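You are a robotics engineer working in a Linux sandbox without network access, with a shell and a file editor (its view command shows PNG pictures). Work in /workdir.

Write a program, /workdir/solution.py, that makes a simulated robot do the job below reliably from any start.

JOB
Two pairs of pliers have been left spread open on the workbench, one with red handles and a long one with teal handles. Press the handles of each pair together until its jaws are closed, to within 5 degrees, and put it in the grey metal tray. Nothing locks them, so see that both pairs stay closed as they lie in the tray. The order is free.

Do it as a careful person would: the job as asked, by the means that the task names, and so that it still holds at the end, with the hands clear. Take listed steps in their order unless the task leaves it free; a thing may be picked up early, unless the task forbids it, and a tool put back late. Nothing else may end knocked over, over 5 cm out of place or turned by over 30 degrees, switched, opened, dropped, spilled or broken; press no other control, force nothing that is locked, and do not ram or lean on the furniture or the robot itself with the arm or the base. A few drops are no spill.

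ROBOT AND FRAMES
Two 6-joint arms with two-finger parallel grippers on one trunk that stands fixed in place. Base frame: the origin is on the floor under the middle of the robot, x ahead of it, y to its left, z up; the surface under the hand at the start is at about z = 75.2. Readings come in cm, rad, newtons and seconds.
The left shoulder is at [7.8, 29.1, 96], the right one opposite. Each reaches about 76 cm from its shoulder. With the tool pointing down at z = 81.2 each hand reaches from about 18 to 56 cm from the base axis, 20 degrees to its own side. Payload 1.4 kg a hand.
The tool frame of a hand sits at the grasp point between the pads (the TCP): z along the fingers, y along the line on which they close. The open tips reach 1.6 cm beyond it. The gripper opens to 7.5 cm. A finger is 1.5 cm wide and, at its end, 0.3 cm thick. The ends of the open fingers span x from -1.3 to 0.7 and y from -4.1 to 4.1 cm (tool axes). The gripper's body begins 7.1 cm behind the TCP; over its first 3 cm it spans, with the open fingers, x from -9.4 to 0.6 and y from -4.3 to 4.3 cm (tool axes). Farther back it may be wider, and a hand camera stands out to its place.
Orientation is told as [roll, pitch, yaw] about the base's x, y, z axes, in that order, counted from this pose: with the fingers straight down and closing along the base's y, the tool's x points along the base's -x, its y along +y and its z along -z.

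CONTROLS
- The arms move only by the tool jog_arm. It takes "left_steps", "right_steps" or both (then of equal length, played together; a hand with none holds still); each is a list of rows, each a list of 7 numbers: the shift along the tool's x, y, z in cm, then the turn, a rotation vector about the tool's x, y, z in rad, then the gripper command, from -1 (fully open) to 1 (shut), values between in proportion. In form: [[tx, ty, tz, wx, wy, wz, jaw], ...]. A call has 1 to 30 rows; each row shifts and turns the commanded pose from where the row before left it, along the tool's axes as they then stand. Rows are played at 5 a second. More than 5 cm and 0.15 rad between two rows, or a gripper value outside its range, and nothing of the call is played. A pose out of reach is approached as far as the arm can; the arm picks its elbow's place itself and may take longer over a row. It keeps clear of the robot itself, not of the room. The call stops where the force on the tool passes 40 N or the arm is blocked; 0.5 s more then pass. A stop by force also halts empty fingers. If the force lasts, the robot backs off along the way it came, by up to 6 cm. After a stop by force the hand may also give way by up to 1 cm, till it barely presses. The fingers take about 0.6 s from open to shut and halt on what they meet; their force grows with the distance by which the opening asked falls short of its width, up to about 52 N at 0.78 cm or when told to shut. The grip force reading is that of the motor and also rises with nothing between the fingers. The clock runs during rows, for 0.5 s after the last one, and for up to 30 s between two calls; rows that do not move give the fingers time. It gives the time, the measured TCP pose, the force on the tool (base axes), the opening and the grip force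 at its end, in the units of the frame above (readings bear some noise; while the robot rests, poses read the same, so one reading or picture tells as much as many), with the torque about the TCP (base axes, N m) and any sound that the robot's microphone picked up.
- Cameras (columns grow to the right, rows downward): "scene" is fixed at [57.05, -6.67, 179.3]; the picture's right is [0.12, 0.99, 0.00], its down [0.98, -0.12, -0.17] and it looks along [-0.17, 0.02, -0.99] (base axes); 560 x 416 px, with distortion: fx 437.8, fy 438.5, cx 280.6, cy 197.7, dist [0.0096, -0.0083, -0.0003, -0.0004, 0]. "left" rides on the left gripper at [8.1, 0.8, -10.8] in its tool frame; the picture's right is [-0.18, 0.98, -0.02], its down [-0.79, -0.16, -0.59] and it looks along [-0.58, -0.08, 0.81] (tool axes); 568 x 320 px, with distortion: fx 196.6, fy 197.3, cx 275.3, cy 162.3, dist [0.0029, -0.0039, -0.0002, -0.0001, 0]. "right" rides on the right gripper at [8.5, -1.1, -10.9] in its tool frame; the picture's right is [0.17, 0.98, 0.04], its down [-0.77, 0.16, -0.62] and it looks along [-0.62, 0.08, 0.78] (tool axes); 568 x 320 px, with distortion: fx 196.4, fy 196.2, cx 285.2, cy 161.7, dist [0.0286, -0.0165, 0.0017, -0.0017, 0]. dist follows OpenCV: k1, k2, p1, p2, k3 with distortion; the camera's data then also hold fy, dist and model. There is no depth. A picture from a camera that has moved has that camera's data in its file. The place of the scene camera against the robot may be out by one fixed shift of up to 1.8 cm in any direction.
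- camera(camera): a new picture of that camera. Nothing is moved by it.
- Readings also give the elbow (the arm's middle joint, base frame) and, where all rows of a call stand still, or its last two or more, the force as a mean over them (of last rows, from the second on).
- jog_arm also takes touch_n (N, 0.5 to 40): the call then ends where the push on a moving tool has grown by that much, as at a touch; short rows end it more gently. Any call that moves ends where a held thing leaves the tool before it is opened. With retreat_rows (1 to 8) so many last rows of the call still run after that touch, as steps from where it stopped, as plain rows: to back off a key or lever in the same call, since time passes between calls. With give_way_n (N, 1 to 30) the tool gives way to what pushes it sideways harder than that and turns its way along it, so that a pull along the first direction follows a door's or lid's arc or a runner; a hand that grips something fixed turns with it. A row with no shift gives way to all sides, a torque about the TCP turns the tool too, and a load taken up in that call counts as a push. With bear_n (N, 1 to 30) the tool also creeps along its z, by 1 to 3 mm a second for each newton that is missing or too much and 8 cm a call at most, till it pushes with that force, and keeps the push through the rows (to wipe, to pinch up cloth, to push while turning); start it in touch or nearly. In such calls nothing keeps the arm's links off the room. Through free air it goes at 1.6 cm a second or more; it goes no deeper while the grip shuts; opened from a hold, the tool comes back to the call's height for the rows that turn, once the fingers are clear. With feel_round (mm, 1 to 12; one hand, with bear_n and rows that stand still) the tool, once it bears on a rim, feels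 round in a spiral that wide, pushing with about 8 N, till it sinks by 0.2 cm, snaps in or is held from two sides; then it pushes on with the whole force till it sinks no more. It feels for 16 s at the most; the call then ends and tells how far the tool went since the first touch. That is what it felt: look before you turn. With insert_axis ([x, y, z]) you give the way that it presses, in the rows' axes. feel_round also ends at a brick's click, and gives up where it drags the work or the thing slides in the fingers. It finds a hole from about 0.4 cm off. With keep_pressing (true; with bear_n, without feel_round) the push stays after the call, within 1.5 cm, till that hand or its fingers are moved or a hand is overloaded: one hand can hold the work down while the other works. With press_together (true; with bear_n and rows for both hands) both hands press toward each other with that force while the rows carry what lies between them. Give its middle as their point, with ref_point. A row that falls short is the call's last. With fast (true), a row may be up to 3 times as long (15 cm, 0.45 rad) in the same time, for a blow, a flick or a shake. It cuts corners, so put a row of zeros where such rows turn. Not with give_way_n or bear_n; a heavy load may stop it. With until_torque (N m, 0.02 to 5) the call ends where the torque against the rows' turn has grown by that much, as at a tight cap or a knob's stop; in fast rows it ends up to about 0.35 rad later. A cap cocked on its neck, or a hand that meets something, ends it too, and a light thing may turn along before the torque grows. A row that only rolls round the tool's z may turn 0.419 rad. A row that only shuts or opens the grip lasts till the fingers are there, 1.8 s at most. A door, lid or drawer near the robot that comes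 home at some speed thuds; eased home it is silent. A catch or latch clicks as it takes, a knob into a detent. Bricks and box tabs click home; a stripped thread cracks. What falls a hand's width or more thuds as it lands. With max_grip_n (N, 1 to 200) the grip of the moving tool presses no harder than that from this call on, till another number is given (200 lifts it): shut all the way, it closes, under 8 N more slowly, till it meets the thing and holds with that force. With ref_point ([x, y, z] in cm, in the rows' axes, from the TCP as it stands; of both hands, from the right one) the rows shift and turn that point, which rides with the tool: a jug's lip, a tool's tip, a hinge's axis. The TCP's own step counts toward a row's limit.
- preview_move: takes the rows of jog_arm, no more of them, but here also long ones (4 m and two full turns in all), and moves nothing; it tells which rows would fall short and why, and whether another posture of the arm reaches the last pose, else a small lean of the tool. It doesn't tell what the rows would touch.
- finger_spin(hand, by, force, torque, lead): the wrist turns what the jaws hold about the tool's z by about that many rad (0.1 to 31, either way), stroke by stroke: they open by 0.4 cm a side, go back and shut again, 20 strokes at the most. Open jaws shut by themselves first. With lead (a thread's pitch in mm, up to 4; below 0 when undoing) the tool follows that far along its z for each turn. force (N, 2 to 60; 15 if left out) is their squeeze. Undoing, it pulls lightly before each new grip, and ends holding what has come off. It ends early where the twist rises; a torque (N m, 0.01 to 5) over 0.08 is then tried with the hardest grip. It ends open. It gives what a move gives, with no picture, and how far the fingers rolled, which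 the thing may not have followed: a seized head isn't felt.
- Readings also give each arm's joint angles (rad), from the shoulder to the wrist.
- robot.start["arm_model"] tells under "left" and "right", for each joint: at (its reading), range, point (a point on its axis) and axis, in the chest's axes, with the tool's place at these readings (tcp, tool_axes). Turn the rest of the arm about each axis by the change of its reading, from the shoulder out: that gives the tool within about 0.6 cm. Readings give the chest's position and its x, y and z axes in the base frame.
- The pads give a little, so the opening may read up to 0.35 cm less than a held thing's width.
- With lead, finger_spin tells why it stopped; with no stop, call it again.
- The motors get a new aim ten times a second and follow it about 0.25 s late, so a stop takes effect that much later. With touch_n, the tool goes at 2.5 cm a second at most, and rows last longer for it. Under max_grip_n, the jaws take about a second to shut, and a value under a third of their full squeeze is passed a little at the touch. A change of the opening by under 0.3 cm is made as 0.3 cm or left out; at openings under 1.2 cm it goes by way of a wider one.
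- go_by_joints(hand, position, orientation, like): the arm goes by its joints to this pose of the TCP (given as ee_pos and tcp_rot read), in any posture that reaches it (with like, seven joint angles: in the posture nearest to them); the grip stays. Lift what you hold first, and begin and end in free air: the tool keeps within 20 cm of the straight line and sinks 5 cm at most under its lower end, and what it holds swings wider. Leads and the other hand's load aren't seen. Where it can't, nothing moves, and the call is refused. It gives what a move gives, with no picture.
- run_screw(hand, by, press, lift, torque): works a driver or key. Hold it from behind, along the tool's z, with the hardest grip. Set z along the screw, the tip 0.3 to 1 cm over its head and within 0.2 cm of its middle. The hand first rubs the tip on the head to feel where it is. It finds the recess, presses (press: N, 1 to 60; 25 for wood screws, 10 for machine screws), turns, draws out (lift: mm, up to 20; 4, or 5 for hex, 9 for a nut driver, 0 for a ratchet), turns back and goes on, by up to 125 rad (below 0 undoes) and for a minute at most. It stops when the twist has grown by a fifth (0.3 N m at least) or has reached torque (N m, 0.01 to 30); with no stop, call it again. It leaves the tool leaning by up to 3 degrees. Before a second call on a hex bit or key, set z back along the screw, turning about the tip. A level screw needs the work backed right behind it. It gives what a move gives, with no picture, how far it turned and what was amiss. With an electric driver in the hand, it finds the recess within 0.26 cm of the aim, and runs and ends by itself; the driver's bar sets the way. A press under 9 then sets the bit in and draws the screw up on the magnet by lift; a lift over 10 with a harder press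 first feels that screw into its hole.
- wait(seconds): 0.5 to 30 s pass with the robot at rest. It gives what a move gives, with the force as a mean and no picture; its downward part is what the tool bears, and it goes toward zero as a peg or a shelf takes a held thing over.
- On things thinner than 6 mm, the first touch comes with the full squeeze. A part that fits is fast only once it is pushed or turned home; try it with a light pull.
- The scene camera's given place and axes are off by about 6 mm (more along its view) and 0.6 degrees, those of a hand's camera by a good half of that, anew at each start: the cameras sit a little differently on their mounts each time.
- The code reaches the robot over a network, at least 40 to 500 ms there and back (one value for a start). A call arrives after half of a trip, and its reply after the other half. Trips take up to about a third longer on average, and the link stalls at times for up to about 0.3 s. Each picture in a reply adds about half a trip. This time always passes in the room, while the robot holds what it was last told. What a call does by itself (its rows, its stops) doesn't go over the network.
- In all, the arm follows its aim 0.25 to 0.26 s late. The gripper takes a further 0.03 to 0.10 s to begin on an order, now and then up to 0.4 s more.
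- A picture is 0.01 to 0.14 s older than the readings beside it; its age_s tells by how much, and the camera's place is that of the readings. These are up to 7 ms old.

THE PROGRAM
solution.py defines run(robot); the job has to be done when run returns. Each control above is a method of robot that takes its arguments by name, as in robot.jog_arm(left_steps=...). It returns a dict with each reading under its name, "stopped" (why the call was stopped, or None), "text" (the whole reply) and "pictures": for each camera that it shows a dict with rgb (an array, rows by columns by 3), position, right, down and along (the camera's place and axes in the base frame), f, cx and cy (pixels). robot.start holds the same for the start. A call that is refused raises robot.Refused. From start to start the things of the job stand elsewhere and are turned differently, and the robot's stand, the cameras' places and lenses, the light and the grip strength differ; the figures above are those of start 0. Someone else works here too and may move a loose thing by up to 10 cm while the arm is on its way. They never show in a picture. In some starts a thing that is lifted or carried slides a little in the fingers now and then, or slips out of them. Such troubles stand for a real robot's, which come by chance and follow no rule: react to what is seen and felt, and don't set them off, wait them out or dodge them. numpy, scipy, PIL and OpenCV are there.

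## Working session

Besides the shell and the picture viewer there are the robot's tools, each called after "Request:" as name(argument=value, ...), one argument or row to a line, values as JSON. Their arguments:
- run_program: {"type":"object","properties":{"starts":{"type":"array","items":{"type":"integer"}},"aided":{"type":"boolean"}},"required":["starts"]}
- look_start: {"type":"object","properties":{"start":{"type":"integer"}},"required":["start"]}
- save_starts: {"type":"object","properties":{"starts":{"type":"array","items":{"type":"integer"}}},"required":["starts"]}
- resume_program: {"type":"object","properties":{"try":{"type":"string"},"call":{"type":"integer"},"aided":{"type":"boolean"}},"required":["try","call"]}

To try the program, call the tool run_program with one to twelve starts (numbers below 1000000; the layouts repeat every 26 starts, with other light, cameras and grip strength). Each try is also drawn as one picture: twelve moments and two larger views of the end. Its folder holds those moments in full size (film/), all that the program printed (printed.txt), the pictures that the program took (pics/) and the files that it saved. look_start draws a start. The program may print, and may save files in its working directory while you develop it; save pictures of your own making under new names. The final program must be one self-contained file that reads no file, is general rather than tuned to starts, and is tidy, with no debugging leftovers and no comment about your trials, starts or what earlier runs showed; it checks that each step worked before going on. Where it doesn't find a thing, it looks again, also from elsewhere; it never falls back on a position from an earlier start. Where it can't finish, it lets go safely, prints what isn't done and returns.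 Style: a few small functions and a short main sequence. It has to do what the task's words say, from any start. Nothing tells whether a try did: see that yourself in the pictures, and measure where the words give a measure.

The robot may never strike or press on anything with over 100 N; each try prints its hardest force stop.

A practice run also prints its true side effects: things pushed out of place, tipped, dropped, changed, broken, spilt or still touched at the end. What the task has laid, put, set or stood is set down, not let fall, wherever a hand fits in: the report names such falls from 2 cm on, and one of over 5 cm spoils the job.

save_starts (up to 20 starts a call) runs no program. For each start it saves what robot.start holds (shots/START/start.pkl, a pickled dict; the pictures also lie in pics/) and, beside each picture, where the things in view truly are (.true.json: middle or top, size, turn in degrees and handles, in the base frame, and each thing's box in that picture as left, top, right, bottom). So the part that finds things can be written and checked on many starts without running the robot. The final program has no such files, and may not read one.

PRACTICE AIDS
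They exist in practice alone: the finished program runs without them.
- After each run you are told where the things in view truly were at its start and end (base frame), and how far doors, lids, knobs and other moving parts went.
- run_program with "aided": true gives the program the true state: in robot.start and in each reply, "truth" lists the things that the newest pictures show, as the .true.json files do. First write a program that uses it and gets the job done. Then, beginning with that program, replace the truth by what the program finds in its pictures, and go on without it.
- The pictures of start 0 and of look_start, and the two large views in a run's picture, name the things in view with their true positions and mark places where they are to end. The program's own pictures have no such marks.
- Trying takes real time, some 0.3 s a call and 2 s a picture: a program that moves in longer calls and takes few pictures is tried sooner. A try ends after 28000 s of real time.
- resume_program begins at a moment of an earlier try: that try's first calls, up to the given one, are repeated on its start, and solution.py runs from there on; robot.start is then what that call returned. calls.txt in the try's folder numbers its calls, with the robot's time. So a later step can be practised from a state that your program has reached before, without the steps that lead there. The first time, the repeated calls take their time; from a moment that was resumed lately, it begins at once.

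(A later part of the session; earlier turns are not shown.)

Request:
run_program(
  starts=[2014,2015,2016,2017,2018,2019,2020,2021,2022,2023,2024,2025],
)

```text
start 2014: the program ran to its end; ended at 236 s after 130 calls; force stops 0; side effects: none; picture: runs/030_start2014/film.png
truly, at the start (base frame, cm): combination pliers handle middle [38.6, 18.0, 75.3], turned to 32.0 degrees (shut 0.0, open 32.0); combination pliers middle [34.4, 17.3, 75.3], turned 81.0 degrees; copper scrap tray top [60.5, -6.4, 74.9], turned 83.0 degrees; long pliers handle middle [34.3, -10.0, 75.3], turned to 32.0 degrees (shut 0.0, open 32.0); long pliers middle [29.6, -11.6, 75.3], turned 83.0 degrees; copper scrap tray middle [60.5, -6.4, 77.5], turned 83.0 degrees; long screwdriver middle [40.8, -32.0, 75.5], turned 105.0 degrees; tied copper hank middle [19.3, -40.4, 75.8], turned 64.0 degrees; tied copper hank middle [61.2, 23.3, 75.8], turned 99.0 degrees; bent washer's raised half middle [57.3, 34.8, 74.8], turned to 0.0 degrees (shut 0.0, open 30.0); bent washer middle [56.5, 36.0, 74.8], turned 123.0 degrees; scrap scale tare button middle [52.1, -44.3, 76.5], slid to -0.0 (shut 0.0, open 0.2)
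truly, at the end (base frame, cm): combination pliers handle middle [62.6, -3.1, 75.6], turned to -0.0 degrees (shut 0.0, open 32.0); combination pliers middle [61.6, -4.6, 75.6], turned 143.0 degrees; copper scrap tray top [60.5, -6.4, 74.9], turned 83.0 degrees; long pliers handle middle [60.7, -12.8, 75.6], turned to 0.0 degrees (shut 0.0, open 32.0); long pliers middle [60.2, -14.1, 75.6], turned 133.0 degrees; tied copper hank middle [19.3, -40.4, 75.8], turned 64.0 degrees; long screwdriver middle [40.8, -32.0, 75.5], turned 105.0 degrees; steel hammer middle [46.6, 41.1, 76.0], turned 59.0 degrees; scrap scale tare button middle [52.1, -44.3, 76.5], slid to -0.0 (shut 0.0, open 0.2)
truly, parts that move: combination pliers handle turns from 0 (shut) to 32 (open) degrees: 32 at the start, -0 to 32 on the way, -0 at the end; long pliers handle turns from 0 (shut) to 32 (open) degrees: 32 at the start, -0 to 32 on the way, 0 at the end; bent washer's raised half turns from 0 (shut) to 30 (open) degrees: 0 at the start, 0 to 0 on the way, 0 at the end; scrap scale tare button slides from 0 (shut) to 2 (open) mm: -0 at the start, -0 to -0 on the way, -0 at the end
Both pairs of pliers lie closed in the tray.

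start 2015: the program ran to its end; ended at 302 s after 129 calls; force stops 0; side effects: none; picture: runs/030_start2015/film.png
truly, at the start (base frame, cm): 
truly, at the end (base frame, cm): 
truly, parts that move: combination pliers handle turns from 0 (shut) to 32 (open) degrees: 32 at the start, -0 to 32 on the way, -0 at the end; long pliers handle turns from 0 (shut) to 32 (open) degrees: 32 at the start, -0 to 32 on the way, 0.1 at the end; bent washer's raised half turns from 0 (shut) to 30 (open) degrees: 0 at the start, 0 to 0 on the way, 0 at the end; scrap scale tare button slides from 0 (shut) to 2 (open) mm: -0 at the start, -0 to -0 on the way, -0 at the end
Looking again: the fingers did not get down beside the red handles.
Looking again: stopped in row 1 (right hand): the held thing left the tool; the commanded pose is now the measured one.
Looking again: stopped in row 5 (right hand): the held thing left the tool; the commanded pose is now the measured one.
Looking again: stopped in row 3 (right hand): the held thing left the tool; the commanded pose is now the measured one.
Both pairs of pliers lie closed in the tray.

start 2016: the program ran to its end; ended at 424 s after 223 calls; force stops 0; side effects: none; picture: runs/030_start2016/film.png
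truly, at the start (base frame, cm): combination pliers handle middle [42.7, 9.4, 76.4], turned to 32.0 degrees (shut 0.0, open 32.0); combination pliers middle [38.5, 9.1, 76.4], turned 76.0 degrees; copper scrap tray top [66.2, -10.7, 76.0], turned 92.0 degrees; long pliers handle middle [40.7, -17.8, 76.4], turned to 32.0 degrees (shut 0.0, open 32.0); long pliers middle [36.2, -19.7, 76.4], turned 88.0 degrees; steel hammer middle [45.3, 35.4, 77.3], turned 133.0 degrees; tied copper hank middle [28.3, -38.8, 76.9], turned 96.0 degrees; bearing housing middle [49.3, 63.5, 79.2], turned 42.0 degrees; long screwdriver middle [48.7, -32.2, 76.8], turned 104.0 degrees; bent washer's raised half middle [53.1, 21.1, 76.0], turned to 0.0 degrees (shut 0.0, open 30.0); bent washer middle [54.1, 22.1, 76.0], turned 45.0 degrees; copper scrap tray middle [66.2, -10.7, 78.5], turned 92.0 degrees
truly, at the end (base frame, cm): combination pliers handle middle [66.7, -3.3, 76.7], turned to -0.0 degrees (shut 0.0, open 32.0); combination pliers middle [65.4, -4.5, 76.7], turned 131.0 degrees; copper scrap tray top [66.0, -10.7, 76.0], turned 92.0 degrees; long pliers handle middle [64.5, -13.4, 76.7], turned to -0.0 degrees (shut 0.0, open 32.0); long pliers middle [63.8, -14.6, 76.8], turned 122.0 degrees; tied copper hank middle [28.3, -38.8, 76.9], turned 96.0 degrees; steel hammer middle [45.3, 35.4, 77.3], turned 133.0 degrees; bearing housing middle [49.3, 63.5, 79.2], turned 42.0 degrees; long screwdriver middle [48.8, -32.1, 76.8], turned 103.0 degrees
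truly, parts that move: combination pliers handle turns from 0 (shut) to 32 (open) degrees: 32 at the start, 0 to 32 on the way, -0 at the end; long pliers handle turns from 0 (shut) to 32 (open) degrees: 32 at the start, -0 to 32 on the way, -0 at the end; bent washer's raised half turns from 0 (shut) to 30 (open) degrees: 0 at the start, 0 to 0 on the way, 0 at the end; scrap scale tare button slides from 0 (shut) to 2 (open) mm: -0 at the start, -0 to -0 on the way, -0 at the end
Looking again: the red pliers are no longer where they were.
Looking again: stopped in row 6 (left hand): the held thing left the tool; the commanded pose is now the measured one.
Looking again: stopped in row 6 (right hand): the held thing left the tool; the commanded pose is now the measured one.
Both pairs of pliers lie closed in the tray.

start 2017: the program ran to its end; ended at 217 s after 128 calls; force stops 0; side effects: none; picture: runs/030_start2017/film.png
truly, at the start (base frame, cm): combination pliers handle middle [36.0, 15.4, 76.4], turned to 32.0 degrees (shut 0.0, open 32.0); combination pliers middle [32.5, 12.9, 76.4], turned 108.0 degrees; copper scrap tray top [60.7, -10.2, 75.9], turned 95.0 degrees; long pliers handle middle [35.6, -14.6, 76.4], turned to 32.0 degrees (shut 0.0, open 32.0); long pliers middle [31.1, -16.7, 76.4], turned 90.0 degrees; tied copper hank middle [23.6, -38.7, 76.7], turned 77.0 degrees; bent washer's raised half middle [54.2, 27.9, 75.9], turned to 0.0 degrees (shut 0.0, open 30.0); copper scrap tray middle [60.7, -10.2, 78.4], turned 95.0 degrees; long screwdriver middle [41.7, -36.7, 76.6], turned 110.0 degrees; tied copper hank middle [62.9, 18.1, 76.7], turned 53.0 degrees
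truly, at the end (base frame, cm): combination pliers handle middle [62.4, -12.7, 76.7], turned to 0.0 degrees (shut 0.0, open 32.0); combination pliers middle [60.6, -12.9, 76.7], turned 93.0 degrees; copper scrap tray top [60.7, -10.2, 75.9], turned 95.0 degrees; long pliers handle middle [54.8, -13.1, 76.7], turned to 0.0 degrees (shut 0.0, open 32.0); long pliers middle [53.6, -13.8, 76.7], turned 95.0 degrees; tied copper hank middle [23.6, -38.7, 76.7], turned 77.0 degrees; steel hammer middle [45.5, 40.9, 77.0], turned 100.0 degrees; long screwdriver middle [41.7, -36.7, 76.6], turned 110.0 degrees; bearing housing middle [47.7, 67.5, 79.1], turned 90.0 degrees; scrap scale tare button middle [57.3, -49.6, 77.6], slid to -0.0 (shut 0.0, open 0.2)
truly, parts that move: combination pliers handle turns from 0 (shut) to 32 (open) degrees: 32 at the start, -0 to 32 on the way, 0 at the end; long pliers handle turns from 0 (shut) to 32 (open) degrees: 32 at the start, -0 to 32 on the way, 0 at the end; bent washer's raised half turns from 0 (shut) to 30 (open) degrees: 0 at the start, 0 to 0 on the way, 0 at the end; scrap scale tare button slides from 0 (shut) to 2 (open) mm: -0 at the start, -0 to -0 on the way, -0 at the end
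Looking again: the red pliers are no longer where they were.
Both pairs of pliers lie closed in the tray.

start 2018: the program ran to its end; ended at 168 s after 105 calls; force stops 0; side effects: none; picture: runs/030_start2018/film.png
truly, at the start (base frame, cm): combination pliers handle middle [35.6, 11.2, 75.4], turned to 32.0 degrees (shut 0.0, open 32.0); combination pliers middle [31.8, 9.2, 75.4], turned 99.0 degrees; copper scrap tray top [63.5, -12.0, 74.9], turned 88.0 degrees; long pliers handle middle [35.5, -16.5, 75.4], turned to 32.0 degrees (shut 0.0, open 32.0); long pliers middle [30.7, -17.9, 75.4], turned 82.0 degrees; tied copper hank middle [18.1, -42.5, 75.8], turned 94.0 degrees; bent washer's raised half middle [53.4, 23.6, 74.9], turned to 0.0 degrees (shut 0.0, open 30.0); bent washer middle [54.3, 24.6, 74.9], turned 50.0 degrees; long screwdriver middle [39.4, -38.8, 75.7], turned 109.0 degrees; tied copper hank middle [62.1, 18.1, 75.8], turned 76.0 degrees; copper scrap tray middle [63.5, -12.0, 77.2], turned 88.0 degrees
truly, at the end (base frame, cm): combination pliers handle middle [66.4, -18.3, 75.6], turned to 0.1 degrees (shut 0.0, open 32.0); combination pliers middle [64.7, -18.9, 75.6], turned 107.0 degrees; copper scrap tray top [63.5, -12.0, 74.9], turned 88.0 degrees; long pliers handle middle [57.6, -14.7, 75.6], turned to 0.0 degrees (shut 0.0, open 32.0); long pliers middle [56.5, -15.6, 75.6], turned 99.0 degrees; tied copper hank middle [18.1, -42.5, 75.8], turned 94.0 degrees; long screwdriver middle [39.4, -38.8, 75.7], turned 109.0 degrees; bearing housing middle [49.7, 69.9, 78.2], turned 29.0 degrees; steel hammer middle [48.1, 31.7, 76.2], turned 47.0 degrees; scrap scale tare button middle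 [56.4, -56.4, 76.6], slid to -0.0 (shut 0.0, open 0.2)
truly, parts that move: combination pliers handle turns from 0 (shut) to 32 (open) degrees: 32 at the start, -0 to 32 on the way, 0.1 at the end; long pliers handle turns from 0 (shut) to 32 (open) degrees: 32 at the start, -0 to 32 on the way, 0 at the end; bent washer's raised half turns from 0 (shut) to 30 (open) degrees: 0 at the start, 0 to 0 on the way, 0 at the end; scrap scale tare button slides from 0 (shut) to 2 (open) mm: -0 at the start, -0 to -0 on the way, -0 at the end
Both pairs of pliers lie closed in the tray.

start 2019: the program ran to its end; ended at 246 s after 124 calls; force stops 0; side effects: none; picture: runs/030_start2019/film.png
truly, at the start (base frame, cm): combination pliers handle middle [40.5, 15.1, 76.4], turned to 32.0 degrees (shut 0.0, open 32.0); combination pliers middle [36.4, 13.7, 76.4], turned 90.0 degrees; copper scrap tray top [61.1, -11.5, 76.0], turned 83.0 degrees; long pliers handle middle [35.4, -9.6, 76.4], turned to 32.0 degrees (shut 0.0, open 32.0); long pliers middle [31.3, -12.4, 76.4], turned 100.0 degrees; long screwdriver middle [38.7, -32.3, 76.6], turned 95.0 degrees; copper scrap tray middle [61.1, -11.5, 78.7], turned 83.0 degrees; tied copper hank middle [23.6, -43.0, 76.8], turned 86.0 degrees; tied copper hank middle [64.8, 16.5, 76.8], turned -129.0 degrees; bent washer's raised half middle [58.5, 33.2, 76.0], turned to 0.0 degrees (shut 0.0, open 30.0); bent washer middle [58.6, 34.6, 76.0], turned 88.0 degrees
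truly, at the end (base frame, cm): combination pliers handle middle [62.5, -18.3, 76.8], turned to 0.0 degrees (shut 0.0, open 32.0); combination pliers middle [60.7, -18.2, 76.8], turned 82.0 degrees; copper scrap tray top [61.1, -11.5, 76.0], turned 83.0 degrees; long pliers handle middle [55.3, -11.3, 76.8], turned to -0.0 degrees (shut 0.0, open 32.0); long pliers middle [54.0, -11.8, 76.8], turned 83.0 degrees; tied copper hank middle [23.6, -43.0, 76.8], turned 86.0 degrees; long screwdriver middle [38.7, -32.3, 76.6], turned 95.0 degrees; scrap scale tare button middle [52.7, -46.0, 77.6], slid to -0.0 (shut 0.0, open 0.2); steel hammer middle [52.3, 39.3, 77.1], turned 47.0 degrees
truly, parts that move: combination pliers handle turns from 0 (shut) to 32 (open) degrees: 32 at the start, -0 to 32 on the way, 0 at the end; long pliers handle turns from 0 (shut) to 32 (open) degrees: 32 at the start, -0 to 32 on the way, -0 at the end; bent washer's raised half turns from 0 (shut) to 30 (open) degrees: 0 at the start, 0 to 0 on the way, 0 at the end; scrap scale tare button slides from 0 (shut) to 2 (open) mm: -0 at the start, -0 to -0 on the way, -0 at the end
Looking again: stopped in row 3 (left hand): the held thing left the tool; the commanded pose is now the measured one.
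Looking again: the red pliers are no longer where they were.
Both pairs of pliers lie closed in the tray.

start 2020: the program ran to its end; ended at 267 s after 156 calls; force stops 0; side effects: none; picture: runs/030_start2020/film.png
truly, at the start (base frame, cm): combination pliers handle middle [42.5, 14.5, 75.0], turned to 32.0 degrees (shut 0.0, open 32.0); combination pliers middle [38.6, 12.7, 75.0], turned 96.0 degrees; copper scrap tray top [69.2, -11.0, 74.5], turned 87.0 degrees; long pliers handle middle [41.3, -12.1, 75.0], turned to 32.0 degrees (shut 0.0, open 32.0); long pliers middle [36.7, -14.0, 75.0], turned 88.0 degrees; tied copper hank middle [30.6, -38.5, 75.4], turned -112.0 degrees; long screwdriver middle [44.3, -33.1, 75.2], turned 90.0 degrees; steel hammer middle [52.4, 41.6, 75.7], turned 49.0 degrees; bent washer middle [58.4, 32.7, 74.5], turned 91.0 degrees; bent washer's raised half middle [58.4, 31.3, 74.5], turned to 0.0 degrees (shut 0.0, open 30.0)
truly, at the end (base frame, cm): combination pliers handle middle [71.7, -15.9, 75.3], turned to 0.0 degrees (shut 0.0, open 32.0); combination pliers middle [69.9, -15.8, 75.3], turned 81.0 degrees; copper scrap tray top [69.2, -11.0, 74.5], turned 87.0 degrees; long pliers handle middle [65.9, -12.5, 75.3], turned to 1.5 degrees (shut 0.0, open 32.0); long pliers middle [64.5, -13.0, 75.3], turned 84.0 degrees; tied copper hank middle [30.6, -38.5, 75.4], turned -112.0 degrees; long screwdriver middle [44.3, -33.1, 75.2], turned 90.0 degrees; steel hammer middle [52.4, 41.6, 75.7], turned 49.0 degrees
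truly, parts that move: combination pliers handle turns from 0 (shut) to 32 (open) degrees: 32 at the start, -0 to 32 on the way, 0 at the end; long pliers handle turns from 0 (shut) to 32 (open) degrees: 32 at the start, 0 to 32 on the way, 1.5 at the end; bent washer's raised half turns from 0 (shut) to 30 (open) degrees: 0 at the start, 0 to 0 on the way, 0 at the end; scrap scale tare button slides from 0 (shut) to 2 (open) mm: -0 at the start, -0 to -0 on the way, -0 at the end
Looking again: the teal pliers are no longer where they were.
Looking again: stopped in row 6 (right hand): the held thing left the tool; the commanded pose is now the measured one.
Looking again: stopped in row 6 (right hand): the held thing left the tool; the commanded pose is now the measured one.
Both pairs of pliers lie closed in the tray.

start 2021: the program ran to its end; ended at 239 s after 127 calls; force stops 0; side effects: none; picture: runs/030_start2021/film.png
truly, at the start (base frame, cm): combination pliers handle middle [38.1, 10.3, 75.8], turned to 32.0 degrees (shut 0.0, open 32.0); combination pliers middle [34.7, 7.7, 75.8], turned 110.0 degrees; copper scrap tray top [69.7, -12.1, 75.3], turned 93.0 degrees; long pliers handle middle [41.7, -18.0, 75.8], turned to 32.0 degrees (shut 0.0, open 32.0); long pliers middle [37.4, -20.5, 75.8], turned 96.0 degrees; steel hammer middle [40.4, 28.0, 76.5], turned 85.0 degrees; bent washer middle [49.8, 27.6, 75.3], turned 96.0 degrees; bent washer's raised half middle [49.9, 26.2, 75.3], turned to 0.0 degrees (shut 0.0, open 30.0); bearing housing middle [50.3, 65.1, 78.7], turned 146.0 degrees; tied copper hank middle [35.9, -50.3, 76.2], turned 53.0 degrees; copper scrap tray middle [69.7, -12.1, 77.8], turned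 93.0 degrees; long screwdriver middle [50.4, -40.1, 76.1], turned 115.0 degrees
truly, at the end (base frame, cm): combination pliers handle middle [71.9, -17.6, 76.1], turned to -0.0 degrees (shut 0.0, open 32.0); combination pliers middle [70.2, -17.8, 76.1], turned 94.0 degrees; copper scrap tray top [69.7, -12.1, 75.3], turned 93.0 degrees; long pliers handle middle [64.5, -16.7, 76.1], turned to -0.0 degrees (shut 0.0, open 32.0); long pliers middle [63.3, -17.4, 76.1], turned 93.0 degrees; tied copper hank middle [35.9, -50.3, 76.2], turned 53.0 degrees; steel hammer middle [40.4, 28.0, 76.5], turned 85.0 degrees; bearing housing middle [50.3, 65.1, 78.7], turned 146.0 degrees; long screwdriver middle [50.4, -40.1, 76.1], turned 115.0 degrees
truly, parts that move: combination pliers handle turns from 0 (shut) to 32 (open) degrees: 32 at the start, -0 to 32 on the way, -0 at the end; long pliers handle turns from 0 (shut) to 32 (open) degrees: 32 at the start, -0 to 32 on the way, -0 at the end; bent washer's raised half turns from 0 (shut) to 30 (open) degrees: 0 at the start, 0 to 0 on the way, 0 at the end; scrap scale tare button slides from 0 (shut) to 2 (open) mm: -0 at the start, -0 to -0 on the way, -0 at the end
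Looking again: the red pliers are no longer where they were.
Both pairs of pliers lie closed in the tray.

start 2022: the program ran to its end; ended at 285 s after 157 calls; force stops 0; side effects: none; picture: runs/030_start2022/film.png
truly, at the start (base frame, cm): combination pliers handle middle [39.7, 15.9, 76.3], turned to 32.0 degrees (shut 0.0, open 32.0); combination pliers middle [35.7, 14.3, 76.3], turned 93.0 degrees; copper scrap tray top [66.5, -7.6, 75.8], turned 84.0 degrees; long pliers handle middle [37.9, -11.0, 76.3], turned to 32.0 degrees (shut 0.0, open 32.0); long pliers middle [34.2, -14.3, 76.3], turned 107.0 degrees; tied copper hank middle [20.7, -43.1, 76.7], turned 81.0 degrees; bent washer's raised half middle [54.6, 34.1, 75.8], turned to 0.0 degrees (shut 0.0, open 30.0); long screwdriver middle [46.9, -34.6, 76.6], turned 100.0 degrees; tied copper hank middle [62.3, 23.8, 76.7], turned 165.0 degrees; copper scrap tray middle [66.5, -7.6, 78.4], turned 84.0 degrees
truly, at the end (base frame, cm): combination pliers handle middle [67.1, -11.6, 76.6], turned to 0.0 degrees (shut 0.0, open 32.0); combination pliers middle [65.3, -11.5, 76.6], turned 83.0 degrees; copper scrap tray top [66.5, -7.6, 75.8], turned 84.0 degrees; long pliers handle middle [59.6, -10.0, 76.6], turned to 0.0 degrees (shut 0.0, open 32.0); long pliers middle [58.3, -10.5, 76.6], turned 84.0 degrees; tied copper hank middle [20.7, -43.1, 76.7], turned 81.0 degrees; long screwdriver middle [46.9, -34.6, 76.6], turned 100.0 degrees; steel hammer middle [48.0, 41.6, 77.0], turned 71.0 degrees; bent washer's raised half middle [54.6, 34.1, 75.8], turned to 0.0 degrees (shut 0.0, open 30.0)
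truly, parts that move: combination pliers handle turns from 0 (shut) to 32 (open) degrees: 32 at the start, -0 to 32 on the way, 0 at the end; long pliers handle turns from 0 (shut) to 32 (open) degrees: 32 at the start, -0 to 32 on the way, 0 at the end; bent washer's raised half turns from 0 (shut) to 30 (open) degrees: 0 at the start, 0 to 0 on the way, 0 at the end; scrap scale tare button slides from 0 (shut) to 2 (open) mm: -0 at the start, -0 to -0 on the way, -0 at the end
Looking again: the red pliers are no longer where they were.
Both pairs of pliers lie closed in the tray.

start 2023: the program ran to its end; ended at 173 s after 95 calls; force stops 0; side effects: none; picture: runs/030_start2023/film.png
truly, at the start (base frame, cm): combination pliers handle middle [38.1, 9.8, 74.8], turned to 32.0 degrees (shut 0.0, open 32.0); combination pliers middle [33.9, 9.4, 74.8], turned 77.0 degrees; copper scrap tray top [62.6, -15.9, 74.4], turned 84.0 degrees; long pliers handle middle [35.4, -17.8, 74.8], turned to 32.0 degrees (shut 0.0, open 32.0); long pliers middle [30.6, -19.2, 74.8], turned 81.0 degrees; long screwdriver middle [42.4, -34.2, 75.2], turned 79.0 degrees; tied copper hank middle [55.6, 14.4, 75.3], turned 166.0 degrees; bent washer's raised half middle [51.1, 23.1, 74.3], turned to 0.0 degrees (shut 0.0, open 30.0); bent washer middle [51.4, 24.5, 74.3], turned 80.0 degrees; copper scrap tray middle [62.6, -15.9, 76.9], turned 84.0 degrees; steel hammer middle [44.1, 34.2, 75.7], turned 71.0 degrees; scrap scale tare button middle [56.9, -52.6, 76.0], slid to -0.0 (shut 0.0, open 0.2)
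truly, at the end (base frame, cm): combination pliers handle middle [66.7, -21.4, 75.1], turned to 0.1 degrees (shut 0.0, open 32.0); combination pliers middle [64.9, -21.3, 75.1], turned 85.0 degrees; copper scrap tray top [62.6, -15.9, 74.4], turned 84.0 degrees; long pliers handle middle [59.7, -19.0, 75.1], turned to 0.1 degrees (shut 0.0, open 32.0); long pliers middle [58.4, -19.6, 75.1], turned 85.0 degrees; tied copper hank middle [18.4, -41.4, 75.3], turned 132.0 degrees; long screwdriver middle [42.4, -34.2, 75.2], turned 79.0 degrees; steel hammer middle [44.1, 34.2, 75.7], turned 71.0 degrees; bearing housing middle [51.6, 63.5, 77.5], turned 121.0 degrees; scrap scale tare button middle [56.9, -52.6, 76.0], slid to -0.0 (shut 0.0, open 0.2)
truly, parts that move: combination pliers handle turns from 0 (shut) to 32 (open) degrees: 32 at the start, -0 to 32 on the way, 0.1 at the end; long pliers handle turns from 0 (shut) to 32 (open) degrees: 32 at the start, -0 to 32 on the way, 0.1 at the end; bent washer's raised half turns from 0 (shut) to 30 (open) degrees: 0 at the start, 0 to 0 on the way, 0 at the end; scrap scale tare button slides from 0 (shut) to 2 (open) mm: -0 at the start, -0 to -0 on the way, -0 at the end
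Both pairs of pliers lie closed in the tray.

start 2024: the program ran to its end; ended at 357 s after 157 calls; force stops 0; side effects: none; picture: runs/030_start2024/film.png
truly, at the start (base frame, cm): combination pliers handle middle [40.5, 16.5, 75.4], turned to 32.0 degrees (shut 0.0, open 32.0); combination pliers middle [36.5, 15.0, 75.4], turned 92.0 degrees; copper scrap tray top [67.4, -8.0, 74.9], turned 89.0 degrees; long pliers handle middle [39.9, -9.9, 75.4], turned to 32.0 degrees (shut 0.0, open 32.0); long pliers middle [35.6, -12.4, 75.4], turned 95.0 degrees; tied copper hank middle [31.0, -35.4, 75.9], turned 39.0 degrees; bent washer's raised half middle [55.0, 30.0, 74.9], turned to 0.0 degrees (shut 0.0, open 30.0); bent washer middle [55.2, 31.3, 74.9], turned 84.0 degrees; tied copper hank middle [61.0, 17.8, 75.9], turned 60.0 degrees; steel hammer middle [44.6, 36.4, 76.1], turned 103.0 degrees; long screwdriver middle [44.2, -28.0, 75.7], turned 100.0 degrees; copper scrap tray middle [67.4, -8.0, 77.6], turned 89.0 degrees
truly, at the end (base frame, cm): combination pliers handle middle [69.8, -11.3, 75.7], turned to 0.0 degrees (shut 0.0, open 32.0); combination pliers middle [68.0, -11.3, 75.7], turned 87.0 degrees; copper scrap tray top [67.4, -7.9, 74.9], turned 89.0 degrees; long pliers handle middle [63.6, -9.1, 75.7], turned to 0.1 degrees (shut 0.0, open 32.0); long pliers middle [62.4, -9.7, 75.7], turned 89.0 degrees; tied copper hank middle [31.0, -35.4, 75.9], turned 39.0 degrees; steel hammer middle [44.6, 36.4, 76.1], turned 103.0 degrees; long screwdriver middle [44.2, -28.0, 75.7], turned 100.0 degrees; bearing housing middle [52.0, 73.7, 78.4], turned 63.0 degrees
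truly, parts that move: combination pliers handle turns from 0 (shut) to 32 (open) degrees: 32 at the start, -0 to 32 on the way, 0 at the end; long pliers handle turns from 0 (shut) to 32 (open) degrees: 32 at the start, -0 to 32 on the way, 0.1 at the end; bent washer's raised half turns from 0 (shut) to 30 (open) degrees: 0 at the start, 0 to 0 on the way, 0 at the end; scrap scale tare button slides from 0 (shut) to 2 (open) mm: -0 at the start, -0 to -0 on the way, -0 at the end
Looking again: the red pliers are no longer where they were.
Both pairs of pliers lie closed in the tray.

start 2025: the program ran to its end; ended at 216 s after 121 calls; force stops 0; side effects: none; picture: runs/030_start2025/film.png
truly, at the start (base frame, cm): combination pliers handle middle [39.8, 9.6, 76.2], turned to 32.0 degrees (shut 0.0, open 32.0); combination pliers middle [35.7, 8.4, 76.2], turned 88.0 degrees; copper scrap tray top [61.9, -12.4, 75.8], turned 84.0 degrees; long pliers handle middle [36.2, -16.5, 76.2], turned to 32.0 degrees (shut 0.0, open 32.0); long pliers middle [31.9, -18.9, 76.2], turned 93.0 degrees; steel hammer middle [49.5, 34.6, 77.1], turned 81.0 degrees; copper scrap tray middle [61.9, -12.4, 78.3], turned 84.0 degrees; tied copper hank middle [17.5, -43.8, 76.6], turned 51.0 degrees; bent washer middle [55.4, 26.4, 75.8], turned 84.0 degrees; bent washer's raised half middle [55.2, 25.0, 75.8], turned to 0.0 degrees (shut 0.0, open 30.0); long screwdriver middle [41.1, -41.8, 76.5], turned 90.0 degrees
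truly, at the end (base frame, cm): combination pliers handle middle [62.1, -15.9, 76.5], turned to -0.0 degrees (shut 0.0, open 32.0); combination pliers middle [60.3, -15.8, 76.5], turned 83.0 degrees; copper scrap tray top [61.9, -12.4, 75.8], turned 84.0 degrees; long pliers handle middle [55.1, -12.8, 76.5], turned to -0.0 degrees (shut 0.0, open 32.0); long pliers middle [53.9, -13.3, 76.5], turned 85.0 degrees; tied copper hank middle [17.5, -43.8, 76.6], turned 51.0 degrees; long screwdriver middle [41.1, -41.8, 76.5], turned 90.0 degrees; steel hammer middle [49.5, 34.6, 77.1], turned 81.0 degrees
truly, parts that move: combination pliers handle turns from 0 (shut) to 32 (open) degrees: 32 at the start, 0 to 32 on the way, -0 at the end; long pliers handle turns from 0 (shut) to 32 (open) degrees: 32 at the start, -0 to 32 on the way, -0 at the end; bent washer's raised half turns from 0 (shut) to 30 (open) degrees: 0 at the start, 0 to 0 on the way, 0 at the end; scrap scale tare button slides from 0 (shut) to 2 (open) mm: -0 at the start, -0 to -0 on the way, -0 at the end
Both pairs of pliers lie closed in the tray.
```

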